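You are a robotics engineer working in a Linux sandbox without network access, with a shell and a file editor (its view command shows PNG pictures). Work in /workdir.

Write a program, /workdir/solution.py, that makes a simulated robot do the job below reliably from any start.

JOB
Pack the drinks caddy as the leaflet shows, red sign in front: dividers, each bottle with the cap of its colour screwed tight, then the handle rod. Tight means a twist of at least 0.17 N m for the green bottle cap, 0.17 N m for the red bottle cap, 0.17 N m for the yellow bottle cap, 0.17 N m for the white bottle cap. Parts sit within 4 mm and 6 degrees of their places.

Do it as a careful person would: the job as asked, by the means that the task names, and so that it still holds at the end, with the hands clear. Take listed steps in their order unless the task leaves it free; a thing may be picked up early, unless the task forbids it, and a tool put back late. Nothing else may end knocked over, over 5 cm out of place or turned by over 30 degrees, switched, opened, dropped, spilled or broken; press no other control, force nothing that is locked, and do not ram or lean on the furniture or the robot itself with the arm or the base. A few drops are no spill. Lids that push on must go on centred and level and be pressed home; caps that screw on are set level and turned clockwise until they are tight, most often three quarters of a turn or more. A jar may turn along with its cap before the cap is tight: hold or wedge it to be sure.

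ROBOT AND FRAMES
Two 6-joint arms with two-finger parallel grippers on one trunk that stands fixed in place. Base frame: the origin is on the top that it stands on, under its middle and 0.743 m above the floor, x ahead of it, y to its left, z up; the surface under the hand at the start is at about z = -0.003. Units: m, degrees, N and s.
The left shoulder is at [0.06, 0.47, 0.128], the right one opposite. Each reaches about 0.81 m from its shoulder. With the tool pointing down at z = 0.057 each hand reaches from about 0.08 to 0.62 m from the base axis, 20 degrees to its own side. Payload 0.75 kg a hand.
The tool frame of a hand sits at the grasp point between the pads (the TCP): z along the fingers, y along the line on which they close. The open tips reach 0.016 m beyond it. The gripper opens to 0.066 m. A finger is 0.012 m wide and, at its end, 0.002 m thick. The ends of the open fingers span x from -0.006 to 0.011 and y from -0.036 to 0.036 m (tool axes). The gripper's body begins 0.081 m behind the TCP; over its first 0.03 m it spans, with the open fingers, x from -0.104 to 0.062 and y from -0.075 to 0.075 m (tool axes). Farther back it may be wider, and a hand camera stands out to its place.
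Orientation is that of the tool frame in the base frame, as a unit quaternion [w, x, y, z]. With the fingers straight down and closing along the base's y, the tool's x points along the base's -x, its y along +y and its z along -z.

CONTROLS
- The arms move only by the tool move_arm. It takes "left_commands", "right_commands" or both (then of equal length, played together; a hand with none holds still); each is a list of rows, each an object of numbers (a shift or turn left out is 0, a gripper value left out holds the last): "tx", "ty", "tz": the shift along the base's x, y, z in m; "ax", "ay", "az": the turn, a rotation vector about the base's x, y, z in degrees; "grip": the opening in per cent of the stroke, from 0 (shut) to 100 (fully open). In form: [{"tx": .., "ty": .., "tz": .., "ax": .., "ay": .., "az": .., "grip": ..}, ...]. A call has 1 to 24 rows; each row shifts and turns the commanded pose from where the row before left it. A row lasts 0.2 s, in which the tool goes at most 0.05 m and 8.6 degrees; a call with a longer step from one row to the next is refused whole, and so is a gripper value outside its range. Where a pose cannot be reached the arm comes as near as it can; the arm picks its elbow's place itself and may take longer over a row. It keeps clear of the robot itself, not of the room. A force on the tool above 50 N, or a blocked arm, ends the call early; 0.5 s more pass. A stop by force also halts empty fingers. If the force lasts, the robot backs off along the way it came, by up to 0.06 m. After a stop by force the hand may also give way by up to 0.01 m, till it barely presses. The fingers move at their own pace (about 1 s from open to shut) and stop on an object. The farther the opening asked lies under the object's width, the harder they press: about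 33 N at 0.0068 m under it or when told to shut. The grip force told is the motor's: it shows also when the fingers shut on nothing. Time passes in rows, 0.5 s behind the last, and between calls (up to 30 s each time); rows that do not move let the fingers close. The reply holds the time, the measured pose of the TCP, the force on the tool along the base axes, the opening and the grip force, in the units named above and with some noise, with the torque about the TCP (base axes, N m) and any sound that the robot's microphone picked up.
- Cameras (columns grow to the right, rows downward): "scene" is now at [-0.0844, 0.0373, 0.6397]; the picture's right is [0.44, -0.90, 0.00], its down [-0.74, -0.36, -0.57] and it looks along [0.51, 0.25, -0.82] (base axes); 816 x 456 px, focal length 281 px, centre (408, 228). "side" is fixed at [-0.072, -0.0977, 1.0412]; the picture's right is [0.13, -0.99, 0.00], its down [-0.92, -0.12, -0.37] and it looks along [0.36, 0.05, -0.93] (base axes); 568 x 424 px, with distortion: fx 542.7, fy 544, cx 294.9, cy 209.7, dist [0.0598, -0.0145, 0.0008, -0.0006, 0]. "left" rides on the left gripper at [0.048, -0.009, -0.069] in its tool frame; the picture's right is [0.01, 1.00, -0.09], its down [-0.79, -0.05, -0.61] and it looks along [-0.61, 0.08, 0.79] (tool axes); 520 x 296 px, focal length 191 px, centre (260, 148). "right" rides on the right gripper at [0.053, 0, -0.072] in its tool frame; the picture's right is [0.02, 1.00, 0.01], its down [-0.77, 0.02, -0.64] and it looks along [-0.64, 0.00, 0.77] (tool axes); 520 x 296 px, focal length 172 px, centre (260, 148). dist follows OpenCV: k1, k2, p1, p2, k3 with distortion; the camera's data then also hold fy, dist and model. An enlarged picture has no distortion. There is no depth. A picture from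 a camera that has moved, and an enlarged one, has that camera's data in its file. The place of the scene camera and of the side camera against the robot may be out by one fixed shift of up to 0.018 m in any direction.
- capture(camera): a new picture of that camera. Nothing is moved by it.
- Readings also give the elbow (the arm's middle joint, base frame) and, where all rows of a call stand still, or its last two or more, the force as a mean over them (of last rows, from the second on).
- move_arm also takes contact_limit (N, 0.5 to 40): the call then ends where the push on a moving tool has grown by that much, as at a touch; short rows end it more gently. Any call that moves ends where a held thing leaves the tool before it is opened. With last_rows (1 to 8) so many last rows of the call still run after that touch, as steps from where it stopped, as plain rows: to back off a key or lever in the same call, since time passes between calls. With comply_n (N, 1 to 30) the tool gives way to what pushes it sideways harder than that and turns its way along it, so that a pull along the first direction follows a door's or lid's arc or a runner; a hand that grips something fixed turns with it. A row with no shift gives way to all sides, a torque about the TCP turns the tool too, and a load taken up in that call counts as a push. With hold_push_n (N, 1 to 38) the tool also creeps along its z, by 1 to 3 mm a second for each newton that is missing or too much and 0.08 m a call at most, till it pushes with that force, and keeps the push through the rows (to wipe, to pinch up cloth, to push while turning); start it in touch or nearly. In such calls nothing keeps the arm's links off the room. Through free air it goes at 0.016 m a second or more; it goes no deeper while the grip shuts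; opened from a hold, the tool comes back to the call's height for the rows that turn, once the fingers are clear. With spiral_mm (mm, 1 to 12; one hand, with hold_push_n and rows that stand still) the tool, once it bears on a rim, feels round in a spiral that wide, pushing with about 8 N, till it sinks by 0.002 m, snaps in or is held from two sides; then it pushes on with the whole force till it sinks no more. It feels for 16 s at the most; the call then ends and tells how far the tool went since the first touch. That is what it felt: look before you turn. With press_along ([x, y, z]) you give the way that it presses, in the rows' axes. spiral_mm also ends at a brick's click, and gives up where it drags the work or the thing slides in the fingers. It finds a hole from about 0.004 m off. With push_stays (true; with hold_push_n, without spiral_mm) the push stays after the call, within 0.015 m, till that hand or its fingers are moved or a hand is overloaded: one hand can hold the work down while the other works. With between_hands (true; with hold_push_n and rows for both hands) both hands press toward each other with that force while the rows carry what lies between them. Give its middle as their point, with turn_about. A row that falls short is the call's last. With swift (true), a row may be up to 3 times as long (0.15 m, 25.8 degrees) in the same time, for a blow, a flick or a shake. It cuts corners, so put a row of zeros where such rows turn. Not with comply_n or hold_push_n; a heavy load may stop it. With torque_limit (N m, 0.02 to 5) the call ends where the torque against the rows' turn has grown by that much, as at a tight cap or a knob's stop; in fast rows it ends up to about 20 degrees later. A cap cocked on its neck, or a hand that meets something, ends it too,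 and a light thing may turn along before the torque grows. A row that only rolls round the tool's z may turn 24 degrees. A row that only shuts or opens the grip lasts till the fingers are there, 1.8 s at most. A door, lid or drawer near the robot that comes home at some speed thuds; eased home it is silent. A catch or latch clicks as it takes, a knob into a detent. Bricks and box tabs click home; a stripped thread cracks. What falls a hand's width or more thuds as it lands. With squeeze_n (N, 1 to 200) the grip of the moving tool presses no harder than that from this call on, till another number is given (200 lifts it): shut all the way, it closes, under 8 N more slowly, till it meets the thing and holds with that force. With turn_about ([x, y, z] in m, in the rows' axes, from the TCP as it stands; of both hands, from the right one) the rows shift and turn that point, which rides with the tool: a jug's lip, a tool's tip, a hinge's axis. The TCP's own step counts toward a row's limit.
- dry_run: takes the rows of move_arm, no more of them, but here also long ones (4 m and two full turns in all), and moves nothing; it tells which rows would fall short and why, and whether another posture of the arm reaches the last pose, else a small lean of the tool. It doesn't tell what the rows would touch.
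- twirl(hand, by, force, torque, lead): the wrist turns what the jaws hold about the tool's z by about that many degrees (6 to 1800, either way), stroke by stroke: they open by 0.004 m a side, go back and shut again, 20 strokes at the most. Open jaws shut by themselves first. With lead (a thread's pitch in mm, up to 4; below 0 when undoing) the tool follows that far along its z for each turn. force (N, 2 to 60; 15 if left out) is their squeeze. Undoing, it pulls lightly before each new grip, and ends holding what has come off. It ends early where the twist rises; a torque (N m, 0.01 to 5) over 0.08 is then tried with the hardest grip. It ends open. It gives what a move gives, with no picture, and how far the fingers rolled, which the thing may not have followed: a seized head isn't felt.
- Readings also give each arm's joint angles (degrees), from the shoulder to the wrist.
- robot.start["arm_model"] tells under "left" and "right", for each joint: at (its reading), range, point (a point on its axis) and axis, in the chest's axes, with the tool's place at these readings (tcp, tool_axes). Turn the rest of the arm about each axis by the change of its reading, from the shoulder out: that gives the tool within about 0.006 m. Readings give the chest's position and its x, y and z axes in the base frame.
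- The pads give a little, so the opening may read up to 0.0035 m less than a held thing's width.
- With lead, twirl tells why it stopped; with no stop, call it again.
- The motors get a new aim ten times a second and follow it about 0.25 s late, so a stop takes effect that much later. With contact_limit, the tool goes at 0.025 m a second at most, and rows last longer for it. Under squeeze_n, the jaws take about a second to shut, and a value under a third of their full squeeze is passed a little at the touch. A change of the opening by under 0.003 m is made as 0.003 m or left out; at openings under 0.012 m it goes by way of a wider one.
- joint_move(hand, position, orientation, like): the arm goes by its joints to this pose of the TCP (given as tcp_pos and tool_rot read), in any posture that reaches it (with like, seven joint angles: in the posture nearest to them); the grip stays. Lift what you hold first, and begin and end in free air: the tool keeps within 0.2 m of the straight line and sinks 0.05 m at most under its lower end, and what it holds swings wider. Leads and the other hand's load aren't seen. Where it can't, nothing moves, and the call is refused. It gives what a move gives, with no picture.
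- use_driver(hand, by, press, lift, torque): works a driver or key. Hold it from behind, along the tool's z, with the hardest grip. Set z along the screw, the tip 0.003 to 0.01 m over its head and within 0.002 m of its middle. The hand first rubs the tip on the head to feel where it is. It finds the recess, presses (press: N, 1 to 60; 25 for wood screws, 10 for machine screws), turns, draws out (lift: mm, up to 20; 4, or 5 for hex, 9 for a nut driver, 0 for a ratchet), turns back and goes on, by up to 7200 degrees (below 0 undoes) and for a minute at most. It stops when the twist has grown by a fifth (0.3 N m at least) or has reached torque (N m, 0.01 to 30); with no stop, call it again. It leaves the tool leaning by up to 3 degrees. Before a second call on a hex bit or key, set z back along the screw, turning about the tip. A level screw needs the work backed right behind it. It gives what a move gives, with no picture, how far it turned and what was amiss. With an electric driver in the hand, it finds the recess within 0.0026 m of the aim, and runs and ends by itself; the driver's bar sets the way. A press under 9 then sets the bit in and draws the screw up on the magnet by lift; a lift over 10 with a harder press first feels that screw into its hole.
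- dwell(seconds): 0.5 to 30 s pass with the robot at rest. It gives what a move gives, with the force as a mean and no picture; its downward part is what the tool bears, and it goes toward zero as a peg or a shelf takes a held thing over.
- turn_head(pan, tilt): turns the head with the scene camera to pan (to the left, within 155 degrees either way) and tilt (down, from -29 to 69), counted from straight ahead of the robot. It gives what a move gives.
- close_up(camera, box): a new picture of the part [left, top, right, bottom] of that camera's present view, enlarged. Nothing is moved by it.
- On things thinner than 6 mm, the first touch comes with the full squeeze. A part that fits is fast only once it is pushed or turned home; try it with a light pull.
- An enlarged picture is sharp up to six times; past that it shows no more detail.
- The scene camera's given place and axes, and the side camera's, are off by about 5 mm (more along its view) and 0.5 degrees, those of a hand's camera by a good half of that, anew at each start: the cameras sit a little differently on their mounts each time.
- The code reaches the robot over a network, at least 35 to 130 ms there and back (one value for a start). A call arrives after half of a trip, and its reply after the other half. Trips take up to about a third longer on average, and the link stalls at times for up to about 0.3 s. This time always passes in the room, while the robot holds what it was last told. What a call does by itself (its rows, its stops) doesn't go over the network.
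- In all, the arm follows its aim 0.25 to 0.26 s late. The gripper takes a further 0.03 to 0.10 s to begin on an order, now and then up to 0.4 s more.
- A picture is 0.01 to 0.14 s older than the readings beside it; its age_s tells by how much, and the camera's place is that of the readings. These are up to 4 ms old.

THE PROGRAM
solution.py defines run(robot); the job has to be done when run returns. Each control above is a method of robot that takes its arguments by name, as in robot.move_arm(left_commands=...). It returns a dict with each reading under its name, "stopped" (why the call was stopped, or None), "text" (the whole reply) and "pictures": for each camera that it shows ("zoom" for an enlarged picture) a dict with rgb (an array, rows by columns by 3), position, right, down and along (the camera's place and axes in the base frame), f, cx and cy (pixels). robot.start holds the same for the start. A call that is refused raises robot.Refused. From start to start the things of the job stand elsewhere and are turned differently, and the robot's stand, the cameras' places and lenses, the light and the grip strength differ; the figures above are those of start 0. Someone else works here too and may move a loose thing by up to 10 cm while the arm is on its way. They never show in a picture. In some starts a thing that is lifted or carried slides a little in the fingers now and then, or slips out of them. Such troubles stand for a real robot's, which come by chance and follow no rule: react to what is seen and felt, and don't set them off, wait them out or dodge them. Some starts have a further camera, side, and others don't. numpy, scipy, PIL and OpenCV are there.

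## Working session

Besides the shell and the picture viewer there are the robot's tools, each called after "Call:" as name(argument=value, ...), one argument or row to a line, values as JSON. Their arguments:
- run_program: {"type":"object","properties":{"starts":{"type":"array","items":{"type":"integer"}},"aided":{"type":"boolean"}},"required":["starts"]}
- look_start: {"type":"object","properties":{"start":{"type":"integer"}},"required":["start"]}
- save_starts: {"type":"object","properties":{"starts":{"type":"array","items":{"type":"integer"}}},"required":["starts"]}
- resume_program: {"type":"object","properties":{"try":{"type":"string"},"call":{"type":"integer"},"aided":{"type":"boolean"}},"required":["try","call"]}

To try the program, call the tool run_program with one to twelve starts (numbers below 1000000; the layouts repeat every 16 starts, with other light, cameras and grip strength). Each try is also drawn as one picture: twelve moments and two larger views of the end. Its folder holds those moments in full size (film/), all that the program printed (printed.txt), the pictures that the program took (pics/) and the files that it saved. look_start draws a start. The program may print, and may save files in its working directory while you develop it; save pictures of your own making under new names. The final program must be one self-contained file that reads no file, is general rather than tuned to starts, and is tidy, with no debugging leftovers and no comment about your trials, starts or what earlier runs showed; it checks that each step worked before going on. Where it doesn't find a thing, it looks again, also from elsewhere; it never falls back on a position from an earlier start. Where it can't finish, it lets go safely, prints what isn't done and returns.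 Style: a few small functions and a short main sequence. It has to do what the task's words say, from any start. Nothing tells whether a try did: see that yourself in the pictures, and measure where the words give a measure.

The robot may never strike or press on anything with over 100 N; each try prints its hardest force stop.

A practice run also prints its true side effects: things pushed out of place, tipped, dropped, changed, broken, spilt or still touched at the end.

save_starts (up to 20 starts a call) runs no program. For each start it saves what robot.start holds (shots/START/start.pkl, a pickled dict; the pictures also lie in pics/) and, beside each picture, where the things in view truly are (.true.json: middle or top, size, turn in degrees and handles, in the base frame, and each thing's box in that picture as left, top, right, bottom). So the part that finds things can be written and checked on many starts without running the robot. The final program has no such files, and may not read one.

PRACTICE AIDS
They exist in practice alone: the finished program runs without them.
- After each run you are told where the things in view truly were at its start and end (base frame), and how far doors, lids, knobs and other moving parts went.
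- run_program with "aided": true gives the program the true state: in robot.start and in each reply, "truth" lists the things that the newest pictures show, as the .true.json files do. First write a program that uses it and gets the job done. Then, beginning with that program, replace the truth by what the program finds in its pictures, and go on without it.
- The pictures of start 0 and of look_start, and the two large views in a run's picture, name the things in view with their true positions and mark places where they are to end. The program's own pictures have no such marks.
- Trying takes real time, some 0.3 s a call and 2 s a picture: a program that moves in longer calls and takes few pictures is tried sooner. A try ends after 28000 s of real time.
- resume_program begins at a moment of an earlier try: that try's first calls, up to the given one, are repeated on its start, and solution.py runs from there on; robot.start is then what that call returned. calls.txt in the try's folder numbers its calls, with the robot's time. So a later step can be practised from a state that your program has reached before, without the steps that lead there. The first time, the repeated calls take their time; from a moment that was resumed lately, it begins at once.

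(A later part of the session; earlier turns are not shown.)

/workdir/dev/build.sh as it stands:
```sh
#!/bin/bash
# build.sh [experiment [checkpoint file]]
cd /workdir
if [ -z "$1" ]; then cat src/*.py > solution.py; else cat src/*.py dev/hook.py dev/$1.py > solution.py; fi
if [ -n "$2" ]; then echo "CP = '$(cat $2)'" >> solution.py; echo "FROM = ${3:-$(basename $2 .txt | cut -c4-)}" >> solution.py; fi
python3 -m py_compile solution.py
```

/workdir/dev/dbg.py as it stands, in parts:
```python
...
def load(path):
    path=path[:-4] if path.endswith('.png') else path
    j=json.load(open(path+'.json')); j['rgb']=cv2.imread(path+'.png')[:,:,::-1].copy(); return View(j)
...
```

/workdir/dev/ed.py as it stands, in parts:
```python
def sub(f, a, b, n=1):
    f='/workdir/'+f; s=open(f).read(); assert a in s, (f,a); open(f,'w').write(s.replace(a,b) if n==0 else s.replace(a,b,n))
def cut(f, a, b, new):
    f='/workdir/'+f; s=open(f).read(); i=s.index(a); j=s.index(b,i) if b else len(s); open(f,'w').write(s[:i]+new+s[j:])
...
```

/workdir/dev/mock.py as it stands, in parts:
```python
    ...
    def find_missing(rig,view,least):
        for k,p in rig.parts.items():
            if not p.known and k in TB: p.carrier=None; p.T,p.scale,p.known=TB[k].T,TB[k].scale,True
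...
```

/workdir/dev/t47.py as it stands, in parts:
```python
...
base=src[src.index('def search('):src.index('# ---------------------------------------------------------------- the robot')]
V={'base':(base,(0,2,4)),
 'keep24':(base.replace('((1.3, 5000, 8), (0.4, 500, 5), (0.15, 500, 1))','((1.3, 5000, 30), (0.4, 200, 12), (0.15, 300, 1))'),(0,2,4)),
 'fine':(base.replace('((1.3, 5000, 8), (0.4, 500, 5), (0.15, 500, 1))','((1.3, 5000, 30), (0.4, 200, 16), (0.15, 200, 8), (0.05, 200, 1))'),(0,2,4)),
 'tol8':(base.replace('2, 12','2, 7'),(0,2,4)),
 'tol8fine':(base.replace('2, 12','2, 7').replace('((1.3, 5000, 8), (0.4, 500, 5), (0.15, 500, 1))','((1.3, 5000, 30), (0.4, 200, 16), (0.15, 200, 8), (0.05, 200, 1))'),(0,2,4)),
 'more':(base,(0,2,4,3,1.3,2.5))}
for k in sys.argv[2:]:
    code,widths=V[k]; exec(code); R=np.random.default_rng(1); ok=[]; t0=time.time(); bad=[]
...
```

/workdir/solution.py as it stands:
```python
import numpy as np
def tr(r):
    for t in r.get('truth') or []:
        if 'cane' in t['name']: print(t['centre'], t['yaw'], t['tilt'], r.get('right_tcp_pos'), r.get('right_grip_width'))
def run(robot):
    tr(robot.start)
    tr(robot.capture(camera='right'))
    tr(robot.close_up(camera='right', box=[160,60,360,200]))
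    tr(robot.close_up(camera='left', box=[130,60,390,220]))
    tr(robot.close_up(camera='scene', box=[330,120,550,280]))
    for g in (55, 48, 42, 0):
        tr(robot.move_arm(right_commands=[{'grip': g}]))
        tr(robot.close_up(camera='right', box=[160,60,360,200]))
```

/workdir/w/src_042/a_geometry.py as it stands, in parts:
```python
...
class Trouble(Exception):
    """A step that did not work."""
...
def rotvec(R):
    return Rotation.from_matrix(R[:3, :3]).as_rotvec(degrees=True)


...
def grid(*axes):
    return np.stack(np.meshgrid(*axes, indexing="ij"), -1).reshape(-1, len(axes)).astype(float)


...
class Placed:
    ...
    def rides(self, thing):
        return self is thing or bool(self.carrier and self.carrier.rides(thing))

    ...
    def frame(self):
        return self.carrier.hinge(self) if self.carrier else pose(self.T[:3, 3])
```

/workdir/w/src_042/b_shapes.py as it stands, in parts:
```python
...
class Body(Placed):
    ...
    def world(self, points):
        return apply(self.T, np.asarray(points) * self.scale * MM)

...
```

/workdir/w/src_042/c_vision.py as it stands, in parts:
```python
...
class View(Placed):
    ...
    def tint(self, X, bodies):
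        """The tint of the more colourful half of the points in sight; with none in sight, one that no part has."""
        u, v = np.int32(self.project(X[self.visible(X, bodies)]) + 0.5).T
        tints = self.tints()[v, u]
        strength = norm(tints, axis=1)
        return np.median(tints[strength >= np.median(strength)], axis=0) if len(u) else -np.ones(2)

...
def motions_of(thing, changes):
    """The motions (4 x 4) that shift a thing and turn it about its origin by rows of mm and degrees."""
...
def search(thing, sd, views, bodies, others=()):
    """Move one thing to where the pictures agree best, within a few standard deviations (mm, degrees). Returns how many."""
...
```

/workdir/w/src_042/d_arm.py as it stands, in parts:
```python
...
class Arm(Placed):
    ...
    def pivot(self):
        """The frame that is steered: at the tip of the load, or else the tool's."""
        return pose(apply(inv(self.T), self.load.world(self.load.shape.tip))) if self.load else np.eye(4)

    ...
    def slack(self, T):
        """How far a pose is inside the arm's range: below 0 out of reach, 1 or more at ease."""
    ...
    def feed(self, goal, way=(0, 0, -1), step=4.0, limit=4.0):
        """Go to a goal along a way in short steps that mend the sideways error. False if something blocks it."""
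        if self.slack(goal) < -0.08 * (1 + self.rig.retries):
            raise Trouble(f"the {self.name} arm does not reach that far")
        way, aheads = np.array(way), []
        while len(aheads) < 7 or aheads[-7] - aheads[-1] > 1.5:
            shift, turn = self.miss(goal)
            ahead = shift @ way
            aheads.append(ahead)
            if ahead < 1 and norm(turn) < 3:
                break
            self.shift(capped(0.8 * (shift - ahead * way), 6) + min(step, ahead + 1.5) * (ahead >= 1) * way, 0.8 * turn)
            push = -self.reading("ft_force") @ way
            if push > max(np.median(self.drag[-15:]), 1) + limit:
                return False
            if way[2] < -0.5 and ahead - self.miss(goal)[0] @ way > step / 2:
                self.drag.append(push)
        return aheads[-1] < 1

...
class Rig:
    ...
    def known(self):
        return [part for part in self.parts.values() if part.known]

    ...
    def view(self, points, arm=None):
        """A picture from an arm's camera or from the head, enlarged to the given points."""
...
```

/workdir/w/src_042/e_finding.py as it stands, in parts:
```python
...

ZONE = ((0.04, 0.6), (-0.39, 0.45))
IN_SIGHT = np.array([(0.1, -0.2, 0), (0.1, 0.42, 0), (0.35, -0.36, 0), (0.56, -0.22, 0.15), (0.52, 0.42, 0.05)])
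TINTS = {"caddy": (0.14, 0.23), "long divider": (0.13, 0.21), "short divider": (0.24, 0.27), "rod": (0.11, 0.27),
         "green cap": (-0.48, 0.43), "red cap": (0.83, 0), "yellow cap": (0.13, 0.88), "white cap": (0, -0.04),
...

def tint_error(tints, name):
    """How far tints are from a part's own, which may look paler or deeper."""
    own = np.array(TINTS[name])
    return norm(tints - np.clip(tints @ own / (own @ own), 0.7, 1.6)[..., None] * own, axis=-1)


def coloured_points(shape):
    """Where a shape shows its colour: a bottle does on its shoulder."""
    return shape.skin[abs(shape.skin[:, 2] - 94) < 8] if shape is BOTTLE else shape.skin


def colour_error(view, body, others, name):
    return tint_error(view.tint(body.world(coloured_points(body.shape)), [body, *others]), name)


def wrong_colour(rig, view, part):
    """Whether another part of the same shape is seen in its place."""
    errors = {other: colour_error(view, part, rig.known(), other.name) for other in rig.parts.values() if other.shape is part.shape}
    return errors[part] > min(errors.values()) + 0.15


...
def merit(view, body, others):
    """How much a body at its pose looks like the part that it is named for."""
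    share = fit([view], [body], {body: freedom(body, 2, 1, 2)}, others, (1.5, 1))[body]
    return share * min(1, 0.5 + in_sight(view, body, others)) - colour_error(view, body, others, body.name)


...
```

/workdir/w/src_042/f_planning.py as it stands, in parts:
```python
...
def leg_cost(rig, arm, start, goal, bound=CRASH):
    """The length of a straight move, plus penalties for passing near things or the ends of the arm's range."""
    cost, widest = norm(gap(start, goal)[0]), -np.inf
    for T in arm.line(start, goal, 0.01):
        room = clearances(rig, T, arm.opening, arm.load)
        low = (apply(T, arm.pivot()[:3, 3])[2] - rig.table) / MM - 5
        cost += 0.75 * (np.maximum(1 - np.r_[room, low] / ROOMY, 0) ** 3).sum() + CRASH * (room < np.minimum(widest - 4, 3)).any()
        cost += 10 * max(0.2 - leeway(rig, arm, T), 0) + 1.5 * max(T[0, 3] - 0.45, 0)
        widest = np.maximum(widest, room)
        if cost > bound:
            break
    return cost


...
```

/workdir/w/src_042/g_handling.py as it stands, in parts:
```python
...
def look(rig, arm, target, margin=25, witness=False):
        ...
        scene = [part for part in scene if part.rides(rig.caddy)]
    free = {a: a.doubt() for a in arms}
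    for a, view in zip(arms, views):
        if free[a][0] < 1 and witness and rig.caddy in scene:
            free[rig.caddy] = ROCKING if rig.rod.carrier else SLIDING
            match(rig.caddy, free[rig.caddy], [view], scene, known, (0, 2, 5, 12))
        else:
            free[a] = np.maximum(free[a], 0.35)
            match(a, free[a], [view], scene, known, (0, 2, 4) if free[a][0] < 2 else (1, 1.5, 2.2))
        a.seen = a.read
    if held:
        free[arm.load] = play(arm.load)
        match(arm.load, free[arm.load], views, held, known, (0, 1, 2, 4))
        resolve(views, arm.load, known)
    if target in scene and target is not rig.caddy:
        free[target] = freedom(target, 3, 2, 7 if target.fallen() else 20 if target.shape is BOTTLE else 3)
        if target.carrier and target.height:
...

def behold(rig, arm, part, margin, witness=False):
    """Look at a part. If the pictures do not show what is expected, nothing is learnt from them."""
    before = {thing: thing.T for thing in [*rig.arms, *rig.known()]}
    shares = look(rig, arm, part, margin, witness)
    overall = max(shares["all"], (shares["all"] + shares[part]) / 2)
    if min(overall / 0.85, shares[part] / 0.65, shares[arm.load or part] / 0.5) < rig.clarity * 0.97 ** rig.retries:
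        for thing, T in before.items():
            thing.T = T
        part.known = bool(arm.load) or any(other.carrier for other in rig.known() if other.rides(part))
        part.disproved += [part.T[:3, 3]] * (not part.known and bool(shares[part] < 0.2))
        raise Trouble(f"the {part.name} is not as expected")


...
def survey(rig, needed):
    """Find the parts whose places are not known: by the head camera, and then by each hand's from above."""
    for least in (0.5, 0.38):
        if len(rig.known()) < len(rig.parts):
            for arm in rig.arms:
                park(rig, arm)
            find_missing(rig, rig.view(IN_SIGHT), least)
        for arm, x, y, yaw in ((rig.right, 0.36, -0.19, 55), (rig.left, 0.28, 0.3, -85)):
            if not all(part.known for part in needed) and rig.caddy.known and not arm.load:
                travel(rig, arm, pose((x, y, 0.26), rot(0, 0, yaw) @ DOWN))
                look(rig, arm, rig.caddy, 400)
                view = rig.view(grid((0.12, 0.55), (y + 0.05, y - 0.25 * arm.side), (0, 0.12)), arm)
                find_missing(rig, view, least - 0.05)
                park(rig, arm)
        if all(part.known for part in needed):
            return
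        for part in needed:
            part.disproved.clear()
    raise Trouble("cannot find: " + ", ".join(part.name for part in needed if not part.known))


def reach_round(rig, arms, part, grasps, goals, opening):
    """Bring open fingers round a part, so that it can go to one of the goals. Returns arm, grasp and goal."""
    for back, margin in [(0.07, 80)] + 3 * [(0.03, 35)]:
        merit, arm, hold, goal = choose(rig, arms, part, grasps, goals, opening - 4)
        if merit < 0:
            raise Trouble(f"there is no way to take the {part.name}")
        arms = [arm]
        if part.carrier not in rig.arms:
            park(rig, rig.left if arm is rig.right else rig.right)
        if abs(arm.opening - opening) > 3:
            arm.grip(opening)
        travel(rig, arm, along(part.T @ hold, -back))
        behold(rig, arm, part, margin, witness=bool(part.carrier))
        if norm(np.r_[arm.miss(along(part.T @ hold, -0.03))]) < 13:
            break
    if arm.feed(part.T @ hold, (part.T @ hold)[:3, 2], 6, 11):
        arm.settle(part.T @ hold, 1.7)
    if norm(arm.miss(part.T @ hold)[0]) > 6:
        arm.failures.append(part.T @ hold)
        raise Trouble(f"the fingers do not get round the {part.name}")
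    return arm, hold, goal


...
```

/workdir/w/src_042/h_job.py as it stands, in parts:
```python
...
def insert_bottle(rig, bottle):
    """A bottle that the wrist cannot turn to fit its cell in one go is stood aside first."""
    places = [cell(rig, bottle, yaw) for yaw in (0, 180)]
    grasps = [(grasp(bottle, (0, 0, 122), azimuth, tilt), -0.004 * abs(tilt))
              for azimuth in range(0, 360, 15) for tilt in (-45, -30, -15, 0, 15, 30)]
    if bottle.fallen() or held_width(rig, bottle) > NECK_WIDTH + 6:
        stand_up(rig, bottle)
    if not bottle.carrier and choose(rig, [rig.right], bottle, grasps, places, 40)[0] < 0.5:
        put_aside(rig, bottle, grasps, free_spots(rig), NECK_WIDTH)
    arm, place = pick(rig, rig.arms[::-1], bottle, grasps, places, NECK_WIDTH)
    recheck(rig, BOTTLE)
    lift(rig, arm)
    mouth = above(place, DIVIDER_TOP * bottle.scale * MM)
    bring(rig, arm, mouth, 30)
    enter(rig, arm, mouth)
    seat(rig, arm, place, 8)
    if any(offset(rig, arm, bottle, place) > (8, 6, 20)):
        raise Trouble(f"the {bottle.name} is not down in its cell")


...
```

```bash
cd /workdir && kill -- -$(cat /tmp/bash_jobs.1000/dfe767772f46/pid) 2>/dev/null; python3 - <<'EOF'
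s=open('dev/t47.py').read()
s=s.replace("for k in sys.argv[2:]:",'''multi=base.replace("def search(thing, sd, views, bodies, others=()):","def search(thing, sd, views, bodies, others=()):").replace("(0.15, 500, 1))","(0.15, 500, 4))").replace("""    thing.T = motions_of(thing, steps * sd)[0] @ thing.T
    return steps[0]""","""    return list(zip(steps, motions_of(thing, steps * sd) @ thing.T))""")
multi=multi[:multi.index("    start, frame, results")]+"""    start, frame, results = thing.T, thing.frame(), []
    for width in widths:
        thing.T = start
        for moved, thing.T in search(thing, width * np.array(sd), views, bodies, others) if width else [((), start)]:
            share = fit(views, bodies, {thing: max(width, 1) * np.array(sd)}, others, moved=moved)["all"]
            change = inv(frame) @ thing.T @ inv(start) @ frame
            surprise = norm(np.r_[change[:3, 3] / MM, rotvec(change)] / np.maximum(sd, 0.1))
            results.append((share - min(0.002 * surprise ** 2, 0.1), share, thing.T))
            if results[-1][0] > 0.58:
                return share
    _, share, thing.T = max(results, key=lambda result: result[0])
    return share
"""
V['multi']=(multi,(0,2,4))
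V['canny']=(base,(0,2,4))
for k in sys.argv[2:]:
    if k=='canny':
        _c=cv2.Canny; cv2.Canny=lambda a,b,l,h,**kw:_c(a,b,25,60,**kw)
        for c in cases: c[3][0].distances=None; c[3][0].maps={}''')
open('dev/t47.py','w').write(s)
EOF
export OMP_NUM_THREADS=1; python3 dev/t47.py rod multi & python3 dev/t47.py rod canny; wait
```

```text
canny 200 0.85 0.22s [0.57 0.58 0.58 0.59 0.59]
multi 200 0.96 0.24s [0.47 0.5  0.54 0.59 0.59]
```

```bash
cd /workdir && cat dev/mock.py dev/ed.py; grep -n "ROOMY =" src/*; for f in runs/03[467]_*/log.txt runs/04[02]_*/log.txt; do grep -E "look left rod" $f | head -3 | awk '{printf "%s ", $6}'; echo -n "| "; done; grep -h -A1 "held thing left" runs/0*/log.txt | grep MOVED
```

```text
"""python3 dev/mock.py layouts... : runs solution.py on an ideal robot with blank pictures (smoke test, reach, clearance)."""
import sys,os,pickle,glob,json,runpy,numpy as np,builtins
from scipy.spatial.transform import Rotation as Ro

def go(n):
    os.makedirs(f'/workdir/w/mock/{n}',exist_ok=True); os.chdir(f'/workdir/w/mock/{n}')
    g={'__name__':'s'}; src=open('/workdir/solution.py').read()
    exec(compile(src,'/workdir/solution.py','exec'),g)
    if 'true_bodies' not in g: exec(open('/workdir/dev/hook.py').read(),g)
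    g['RECORD']=False; g['show']=lambda *a,**k:None
    st=pickle.load(open(f'/workdir/shots/{n}/start.pkl','rb')); truth={}
    for f in glob.glob(f'/workdir/shots/{n}/pics/*.true.json'):
        d=json.load(open(f)); d=d if isinstance(d,list) else d['things']; truth.update({t['name']:t for t in d})
    TB=g['true_bodies'](truth.values()); rigs=[]; count={'fit':0,'search':0}; worst={}
    init=g['Rig'].__init__
    def ini(self,*a): init(self,*a); rigs.append(self)
    g['Rig'].__init__=ini
    _fit,_search=g['fit'],g['search']
    def fit(views,bodies,free,*a,**k):
        count['fit']+=1
        if count['fit']%25==1: _fit(views,bodies,free,*a,**k)
        return {b:0.8 for b in [*bodies,'all']}
    def search(thing,*a,**k):
        count['search']+=1
        if count['search']%25==1: T=thing.T; _search(thing,*a,**k); thing.T=T
        return np.zeros(6)
    g['fit'],g['search']=fit,search
    g['colour_error']=lambda *a:0.0
    def find_missing(rig,view,least):
        for k,p in rig.parts.items():
            if not p.known and k in TB: p.carrier=None; p.T,p.scale,p.known=TB[k].T,TB[k].scale,True
    g['find_missing']=find_missing; g['face_sign']=lambda *a:None
    class Robot:
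        start=st
        class Refused(Exception): pass
        def __init__(s): s.n=0
        def reply(s,**k):
            s.n+=1; return {**{a:b for a,b in rigs[-1].state.items() if a!='pictures'},'stopped':None,'text':'','pictures':{},**k}
        def move_arm(s,**k):
            rig=rigs[-1]; out={}
            for arm in rig.arms:
                h=arm.name; rows=k.get(h+'_commands')
                if not rows: continue
                assert len(rows)<=24
                p=np.array(rig.state[h+'_tcp_pos'],float); R=Ro.from_quat(np.roll(rig.state[h+'_tool_rot'],-1)); w=rig.state[h+'_grip_width']
                for r in rows:
                    d=np.array([r['tx'],r['ty'],r['tz']]); t=np.array([r['ax'],r['ay'],r['az']])
                    roll=np.linalg.norm(np.cross(t,R.as_matrix()[:,2]))<0.3
                    assert np.linalg.norm(d)<=0.05 and np.linalg.norm(t)<=(24 if roll else 8.6),r
                    p=p+d; R=Ro.from_rotvec(t,degrees=True)*R; T=g['nudged'](g['pose'](p,R.as_matrix()),*arm.error)
                    if 'grip' in r:
                        assert 0<=r['grip']<=100; w=r['grip']*0.00066
                        if w<0.002 and rig.known():
                            P=g['apply'](T,g['PINCH']); near=min(rig.known(),key=lambda b:b.shape.distance(b.local(P[None]))-5*(b.shape is g['CAP']))
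                            w={'caddy':9 if T[2,2]<-.5 else 31,'divider':5,'bottle':26,'cap':35,'rod':14}[near.name.split()[-1]]*near.scale*.001-.001 if near.shape.distance(near.local(P[None]))<3 else 0
                    sl=arm.slack(T)
                    if sl<0.05 and s.n>8: worst[h,'slack']=min(worst.get((h,'slack'),(9,)),(round(float(sl),2),s.n,str(np.round(arm.joints(T),2)),str(np.round(T[:3,3],2))))
                    hand=g['Body']('',g['hand_shape'](round(w*1000)),T)
                    for b in rig.known():
                        if b.rides(arm) or b.shape.distance(b.local(g['apply'](T,g['PINCH'])[None]))<12: continue
                        dd=hand.distance(b)
                        if arm.load and np.linalg.norm(d)>0.0125:
                            dl=arm.load.distance(b)
                            if dl<12: key=('LOAD',arm.load.name,b.name); worst[key]=min(worst.get(key,(99,)),(round(float(dl),1),s.n))
                        if dd<3.5: key=(h,arm.load and arm.load.name,b.name); worst[key]=min(worst.get(key,(9,)),(round(float(dd),1),s.n))
                out.update({h+'_tcp_pos':list(p),h+'_tool_rot':list(np.roll(R.as_quat(),1)),h+'_grip_width':w,h+'_ft_force':[0,0,1.0],**({h+'_grasp_force':30*(rows[-1]['grip']==0)} if 'grip' in rows[-1] else {}),h+'_moment':[0,0,0.4*(s.n%40>30)*(w<0.037)*(rows[-1]['az']<=0)]})
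            if 'torque_limit' in k and s.n%7==0: out['stopped']='torque'
            return s.reply(**out)
        def joint_move(s,hand,position,orientation,like): return s.reply(**{hand+'_tcp_pos':position,hand+'_tool_rot':orientation,hand+'_joint angles':like})
        def turn_head(s,**k): return s.reply()
        def dwell(s,**k): return s.reply()
        def pic(s,c): p=st['pictures'][c]; return {**p,'rgb':np.full_like(p['rgb'],90)}
        def capture(s,camera): return s.reply(pictures={camera:s.pic(camera)})
        def close_up(s,camera,box): return s.reply(pictures={'zoom':s.pic(camera)})
    r=Robot(); g['run'](r); builtins.print(n,'calls',r.n,{k:v for k,v in worst.items() if k!=('right',None,'caddy') or v[0]<-1},[l[:80] for l in open('log.txt') if l.startswith(('Trou','Stop','Trace'))][:2])
for n in sys.argv[1:]: go(int(n))
def sub(f, a, b, n=1):
    f='/workdir/'+f; s=open(f).read(); assert a in s, (f,a); open(f,'w').write(s.replace(a,b) if n==0 else s.replace(a,b,n))
def cut(f, a, b, new):
    f='/workdir/'+f; s=open(f).read(); i=s.index(a); j=s.index(b,i) if b else len(s); open(f,'w').write(s[:i]+new+s[j:])
A,B,C,D,E,F,G,H=['src/'+n+'.py' for n in 'a_geometry b_shapes c_vision d_arm e_finding f_planning g_handling h_job'.split()]
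src/b_shapes.py:3:ROOMY = 45
0.91 0.90 0.91 | 0.86 0.88 0.73 | 0.89 0.91 0.75 | | 0.82 0.86 0.67 | 0.87 0.88 0.69 | 0.89 0.91 0.75 | | 0.90 0.90 0.78 | 0.88 0.89 0.78 | 0.88 0.82 0.72 | | 0.86 0.88 0.71 | 0.87 0.88 0.64 | | 0.89 0.90 0.69 | 0.84 0.85 0.89 | 0.83 0.86 0.66 | 0.89 0.91 0.76 | | | 0.89 0.90 0.72 | 0.86 0.91 0.76 | | 0.82 0.84 0.73 | 0.43 0.49 0.50 | | 0.88 0.86 0.70 |    #486 MOVED white bottle -5 -2 -1 1 0
   #150 MOVED caddy 2 -3 0 0 0
   #488 MOVED green bottle -2 -1 -43 -1 0
   #408 MOVED white bottle 6 -101 -70 -45 98
   #72 MOVED long divider -3 19 -19 0 59
   #255 MOVED green bottle 51 10 -155 54 81
   #287 MOVED red bottle -281 97 -229 160 90
```

```bash
cd /workdir && python3 - <<'EOF'
exec(open('/workdir/dev/ed.py').read())
sub('dev/mock.py',"                    sl=arm.slack(T)\n","                    sl=arm.slack(T)\n                    if arm.load: high[arm.load.name]=max(high.get(arm.load.name,0),int((T@arm.pivot())[2,3]*100))\n")
sub('dev/mock.py',"worst={}","worst={}; high={}")
sub('dev/mock.py',"builtins.print(n,'calls',r.n,","builtins.print(n,'calls',r.n,*high.values(),")
EOF
dev/build.sh e10; export OMP_NUM_THREADS=1; python3 dev/mock.py 14 11 0 & python3 dev/mock.py 8 5 3; wait
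```

```text
14 calls 992 3 18 13 14 18 10 10 20 31 16 21 17 {('left', None, 'caddy'): (2.9, 951)} []
11 calls 1066 3 13 14 14 10 10 10 20 31 16 17 17 {('right', None, 'yellow cap'): (2.7, 680)} []
0 calls 1032 3 18 14 10 11 10 10 30 21 16 17 17 {('right', None, 'yellow cap'): (3.1, 681)} []
8 calls 989 3 13 13 9 12 13 9 30 17 16 21 16 {('right', None, 'yellow cap'): (2.2, 679), ('right', None, 'red cap'): (3.4, 833)} []
5 calls 988 3 11 13 13 11 9 9 28 20 18 16 15 {('left', None, 'green bottle'): (3.5, 625), ('left', None, 'yellow bottle'): (3.2, 625), ('right', None, 'yellow cap'): (2.7, 637), ('right', None, 'red cap'): (2.8, 833)} []
3 calls 1032 3 27 14 18 10 10 10 31 32 17 18 18 {('left', None, 'caddy'): (2.3, 990)} []
```

```bash
cd /workdir && python3 - <<'EOF'
exec(open('/workdir/dev/ed.py').read())
sub(F,'''plus penalties for passing near things or the ends of the arm's range."""''','''plus penalties for passing near things or the ends of the arm's range, or high with a load."""''')
sub(F,'''        widest = np.maximum(widest, room)
''','''        cost += max(low - 120, 0) * MM if arm.load and arm.load.shape in (BOTTLE, LONG, SHORT) else 0
        widest = np.maximum(widest, room)
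''')
# neck grasp
sub(H,'''    """A bottle that the wrist cannot turn to fit its cell in one go is stood aside first."""''','''    """A bottle is taken by its neck, clear of the collar. If the wrist cannot turn it to fit its cell, it is stood aside first."""''')
sub(H,"(0, 0, 122), azimuth","(0, 0, 122 + 0.07 * abs(tilt)), azimuth")
# colour
sub(E,'''def tint_error(tints, name):
    """How far tints are from a part's own, which may look paler or deeper."""
    own = np.array(TINTS[name])
    return norm(tints - np.clip(tints @ own / (own @ own), 0.7, 1.6)[..., None] * own, axis=-1)
''','''def tint_error(tints, name, palest=0.7):
    """How far tints are from a part's own, which may look paler or deeper."""
    own = np.array(TINTS[name])
    return norm(tints - np.clip(tints @ own / (own @ own), palest, 1.6)[..., None] * own, axis=-1)
''')
sub(E,'''def colour_error(view, body, others, name):
    return tint_error(view.tint(body.world(coloured_points(body.shape)), [body, *others]), name)
''','''def colour_of(view, body, others):
    return view.tint(body.world(coloured_points(body.shape)), [body, *others])
''')
sub(E,'''    errors = {other: colour_error(view, part, rig.known(), other.name) for other in rig.parts.values() if other.shape is part.shape}
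''','''    tint = colour_of(view, part, rig.known())
    errors = {other: tint_error(tint, other.name, 0.35) for other in rig.parts.values() if other.shape is part.shape}
''')
sub(E,"- colour_error(view, body, others, body.name)","- tint_error(colour_of(view, body, others), body.name)")
sub('dev/mock.py',"g['colour_error']=lambda *a:0.0","g['wrong_colour']=lambda *a,f=g['wrong_colour']:f(*a) and False; g['merit']=lambda *a:0.7")
# zone
sub(E,"ZONE = ((0.04, 0.6), (-0.39, 0.45))","ZONE = ((-0.1, 0.6), (-0.39, 0.45))")
sub(E,"TINTS = {","CLOSE_BY = grid((-0.1, 0.25), (-0.39, 0.39), (0,))\nTINTS = {")
sub(G,'''            find_missing(rig, rig.view(IN_SIGHT), least)
''','''            for points in (IN_SIGHT, CLOSE_BY)[:1 + bool(rig.retries)]:
                find_missing(rig, rig.view(points), least)
''')
sub(G,"(0, 2, 4) if free[a][0] < 2 else (1, 1.5, 2.2))","(0, 2, 4) if free[a][0] < 2 else (1, 1.5, 2.2, 3, 4))")
sub(G,'''    if min(overall / 0.85, shares[part] / 0.65, shares[arm.load or part] / 0.5) < rig.clarity * 0.97 ** rig.retries:
''','''    due = 1.2 if part.shape is ROD and not part.carrier else 0.65
    if min(overall / 0.85, shares[part] / due, shares[arm.load or part] / 0.5) < rig.clarity * 0.97 ** min(rig.retries, 4):
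''')
sub(G,'''        if merit < 0:
''','''        if merit < 0:
            part.known = part.rides(rig.caddy) or bool(part.carrier)
''')
sub(H,"tries=5","tries=8")
sub(D,"-0.08 * (1 + self.rig.retries)","-0.08 * min(1 + self.rig.retries, 5)")
EOF
grep -n "retries" src/*; dev/build.sh e10; export OMP_NUM_THREADS=1; python3 dev/mock.py 14 11 0 & python3 dev/mock.py 8 5 3; wait
```

```text
src/d_arm.py:141:        if self.slack(goal) < -0.08 * min(1 + self.rig.retries, 5):
src/d_arm.py:177:        self.back, self.behind, self.retries = ZONE[0][1], False, 0
src/e_finding.py:109:              for body in proposals(view, part, postures(part, rig.retries), height, others, 4 - first + rig.retries)
src/g_handling.py:58:    if min(overall / 0.85, shares[part] / due, shares[arm.load or part] / 0.5) < rig.clarity * 0.97 ** min(rig.retries, 4):
src/g_handling.py:114:            for points in (IN_SIGHT, CLOSE_BY)[:1 + bool(rig.retries)]:
src/h_job.py:315:    for rig.retries in range(tries):
src/h_job.py:317:            if rig.retries:
14 calls 1031 3 13 13 10 13 10 10 20 17 16 21 17 {('right', None, 'yellow cap'): (2.9, 681)} []
11 calls 1030 3 13 14 11 10 10 10 20 31 16 17 17 {('right', None, 'yellow cap'): (2.7, 681), ('right', None, 'green cap'): (2.5, 839)} []
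0 calls 1031 3 13 14 10 11 10 10 30 21 16 17 17 {('right', None, 'yellow cap'): (3.1, 681)} []
8 calls 989 3 12 13 9 9 11 9 30 17 16 21 16 {('right', None, 'yellow cap'): (2.9, 679), ('right', None, 'red cap'): (3.4, 833)} []
5 calls 987 3 11 12 13 11 9 9 28 20 18 16 15 {('left', None, 'green bottle'): (3.5, 626), ('left', None, 'yellow bottle'): (3.2, 626), ('right', None, 'yellow cap'): (2.7, 638), ('right', None, 'red cap'): (2.8, 833)} []
3 calls 1070 3 13 14 18 10 10 10 31 22 17 18 18 {('left', None, 'caddy'): (2.3, 1028)} []
```

```bash
cd /workdir && python3 - <<'EOF'
exec(open('/workdir/dev/ed.py').read())
sub(G,'''def behold(''','''def forget(rig, part, disproved):
    """A part that is loose has to be found anew."""
    if not any(other.carrier for other in rig.known() if other.rides(part)):
        part.known = False
        part.disproved += [part.T[:3, 3]] * bool(disproved)


def behold(''')
cut(G,"        part.known = bool(arm.load) or any",'        raise Trouble(f"the {part.name} is not as','''        if not arm.load:
            forget(rig, part, shares[part] < 0.2)
''')
sub(G,"            part.known = part.rides(rig.caddy) or bool(part.carrier)\n","            forget(rig, part, rig.retries)\n")
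import pickle
open('w/cp_99.txt','w').write(pickle.load(open('runs/042_start46/k073.pkl','rb'))['after'])
EOF
dev/build.sh e10 w/cp_99.txt 4; echo "TO = 5" >> solution.py; sed -n 296,299p runs/042_start46/calls.txt
```

```text
296 320.2 s close_up
297 325.5 s move_arm
298 325.6 s close_up
299 326.1 s close_up
```

Call:
resume_program(
  try="042_start46",
  call=298,
  aided=true,
)

```text
start 46: the program ran to its end; ended at 482 s after 125 calls; force stops 0; side effects: none; picture: runs/045_start46/film.png
truly, at the start (base frame, m): drinks caddy middle [0.184, -0.022, 0.094], turned -99.0 degrees; long pale divider middle [0.285, 0.261, 0.038], turned 179.0 degrees; short dark divider middle [0.29, 0.203, 0.038], turned 179.0 degrees; cane juice bottle middle [0.414, -0.181, 0.063], turned 159.0 degrees; rose drink bottle middle [0.341, -0.073, 0.063], turned 82.0 degrees; turmeric drink bottle middle [0.425, -0.095, 0.063], turned -85.0 degrees; coconut milk bottle middle [0.34, -0.164, 0.063], turned -106.0 degrees; handle rod middle [0.287, 0.332, 0.023], turned 179.0 degrees; green bottle cap middle [0.207, 0.117, 0.014], turned -13.0 degrees; red bottle cap middle [0.377, 0.108, 0.014], turned -76.0 degrees; yellow bottle cap middle [0.269, 0.105, 0.014], turned -133.0 degrees; white bottle cap middle [0.314, 0.139, 0.014], turned -108.0 degrees; bottle tray middle [0.381, -0.118, 0.001], turned -96.0 degrees; divider board middle [0.285, 0.225, 0.008], turned -1.0 degrees; leaflet middle [0.596, -0.261, 0.121], turned -90.0 degrees; packed snack box middle [0.613, 0.192, 0.223], turned -93.0 degrees
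truly, at the end (base frame, m): drinks caddy middle [0.187, -0.04, 0.094], turned -91.0 degrees; long pale divider middle [0.187, -0.04, 0.035], turned 89.0 degrees; short dark divider middle [0.187, -0.04, 0.035], turned 179.0 degrees; cane juice bottle middle [0.16, -0.008, 0.065], turned 89.0 degrees; rose drink bottle middle [0.158, -0.071, 0.065], turned 89.0 degrees; turmeric drink bottle middle [0.425, -0.095, 0.063], turned -85.0 degrees; coconut milk bottle middle [0.34, -0.164, 0.063], turned -106.0 degrees; handle rod middle [0.286, 0.334, 0.023], turned 179.0 degrees; green bottle cap middle [0.207, 0.119, 0.014], turned -13.0 degrees; red bottle cap middle [0.377, 0.11, 0.014], turned -76.0 degrees; yellow bottle cap middle [0.269, 0.107, 0.014], turned -133.0 degrees; white bottle cap middle [0.314, 0.142, 0.014], turned -108.0 degrees; divider board middle [0.284, 0.227, 0.008], turned -1.0 degrees; bottle tray middle [0.381, -0.118, 0.001], turned -96.0 degrees
```

```bash
cd /workdir && grep -v "feed" runs/045_start46/log.txt | cut -c1-150 | head -50
```

```text
locate [('red bottle', False)] False  1s
#302 v2 look right caddy 0.73  corr [-0.02  0.12 -0.28] [0.03 0.08 0.26] 1s
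locate [('red bottle', False)] False  1s
#307 v4 look left caddy 0.58  corr [-15.27   0.38   1.26] [3.74 2.62 0.19] 2s
locate [('red bottle', False)] False  1s
locate [('red bottle', False)] False  1s
#313 v7 look right caddy 0.74  corr [ 0.04 -0.56 -0.22] [-0.03  0.08 -0.02] 1s
locate [('red bottle', False)] False  1s
#317 v9 look left caddy 0.57  corr [-0.61 -0.11  0.5 ] [ 0.22  0.23 -0.26] 1s
locate [('red bottle', False)] False  0s
Trouble: cannot find: red bottle.
#320 v11 caddy [183.46 -39.17  -4.25] -91.4 moved [ 0.01 -0.01 -0.01] [-0. -0.  0.] ([0.187, -0.04, 0.094], -91.0)
locate [('red bottle', False)] False  3s
locate [('red bottle', True)] True  3s
choose red bottle 0.33 left at [ 0.    0.   69.25] z [-0.   -0.71 -0.71] x [ 0.35 -0.61  0.71] 0.2s
choose red bottle 1.15 right at [ 0.    0.   69.25] z [-0.   -0.84 -0.54] x [ 0.47 -0.27  0.84] 0.5s
#324 v14 look right red bottle 0.69  corr [-5.12 -1.68 -4.13] [-5.57  3.84 -2.11] 1s
choose red bottle 1.21 right at [ 0.    0.   69.25] z [-0.   -0.84 -0.54] x [ 0.47 -0.27  0.84] 0.4s
#326 v15 look right red bottle 0.65  corr [-0.11 -1.48 -0.59] [ 0.33 -0.54 -0.1 ] 1s
grip 47.1
choose red bottle 1.11 right at [  0.     0.   125.31] z [-0.25 -0.07 -0.97] x [ 0.23 -0.94  0.26] 0.4s
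choose red bottle 1.11 right at [  0.     0.   125.31] z [-0.25 -0.07 -0.97] x [ 0.23 -0.94  0.26] 0.3s
#355 v16 look right red bottle 0.58  corr [0.61 4.94 5.24] [ 4.96 -3.34  1.74] 2s
choose red bottle 1.15 right at [  0.     0.   125.31] z [-0.25 -0.07 -0.97] x [ 0.23 -0.94  0.26] 0.3s
#358 v17 look right red bottle 0.57  corr [ 0.61 -1.47 -1.14] [ 0.59  0.66 -0.48] 1s
grip 25.7
#372 v19 look right caddy 0.73 load 0.65 est [ 54.16 -73.58 167.49   1.39] true [ 54.3  -74.06 166.     1.  ] tilt 3 corr [ 1.49  1.17 -0.13] [-1.78  
#378 v21 look right caddy 0.70 load 0.64 est [ 41.52 -49.15 168.15  -0.76] true [ 41.87 -49.28 167.    -1.  ] tilt 1 corr [ 0.61 -1.38 -0.38] [ 0.01 -
#383 v23 look right caddy 0.72 load 0.62 est [ 31.72 -25.65 167.41   0.3 ] true [ 31.47 -26.45 166.     0.  ] tilt 1 corr [ 0.73 -0.02 -0.54] [-0.21 -
#388 v25 look right caddy 0.73 load 0.63 est [ 30.41 -27.55 147.39  -0.09] true [ 30.5  -28.47 146.     0.  ] tilt 1 corr [0.09 0.05 0.03] [ 0.24  0.2
#391 v27 look right caddy 0.72 load 0.61 est [ 31.29 -26.17 143.92  -0.44] true [ 31.47 -26.45 143.     0.  ] tilt 0 corr [-0.34  0.22  0.3 ] [-0.1  -
#398 v29 look right caddy 0.72 load 0.64 est [ 30.63 -27.45 130.23  -0.24] true [ 30.5  -28.47 129.     0.  ] tilt 1 corr [-0.34  0.16  0.36] [-0.01  
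#411 v31 look right caddy 0.72 load 0.65 est [ 32.21 -28.08  71.29  -0.59] true [ 31.5  -28.45  71.     0.  ] tilt 0 corr [-1.07 -0.24  0.3 ] [-0.16 -
#415 v33 look right red bottle 0.65  corr [ 0.95  0.26 -0.53] [ 0.12 -0.01  0.03] 2s
DONE est [ 31.47 -28.21  71.34  -1.24] true [ 31.5  -28.45  70.     0.  ] tilt 0 163s
CHECKPOINT 5 415 time 471.5
```

```bash
cd /workdir && dev/build.sh e10 && cp -r src w/src_046 && export OMP_NUM_THREADS=1 && (python3 dev/mock.py 1 2 4 & python3 dev/mock.py 6 7 9; wait)
```

```text
6 calls 1031 3 13 13 9 9 9 9 20 17 16 17 17 {} []
7 calls 989 4 14 14 19 10 11 10 30 17 30 31 16 {('left', None, 'yellow bottle'): (3.4, 628), ('right', None, 'yellow cap'): (2.8, 679), ('right', None, 'red cap'): (3.4, 844)} []
9 calls 1065 3 13 13 9 15 9 9 29 31 18 17 16 {('right', None, 'yellow cap'): (2.7, 680)} []
1 calls 1069 3 13 14 10 15 14 10 31 32 26 18 18 {('left', None, 'caddy'): (2.2, 1027)} []
2 calls 1065 3 12 13 13 11 13 9 29 31 24 17 17 {('right', None, 'yellow cap'): (3.0, 680)} []
4 calls 1102 3 11 12 13 9 9 9 19 25 15 16 16 {('left', None, 'green bottle'): (3.3, 677), ('left', None, 'yellow bottle'): (3.3, 677), ('right', None, 'yellow cap'): (2.0, 720), ('right', None, 'white cap'): (3.4, 773), ('right', None, 'red cap'): (3.0, 916)} []
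```

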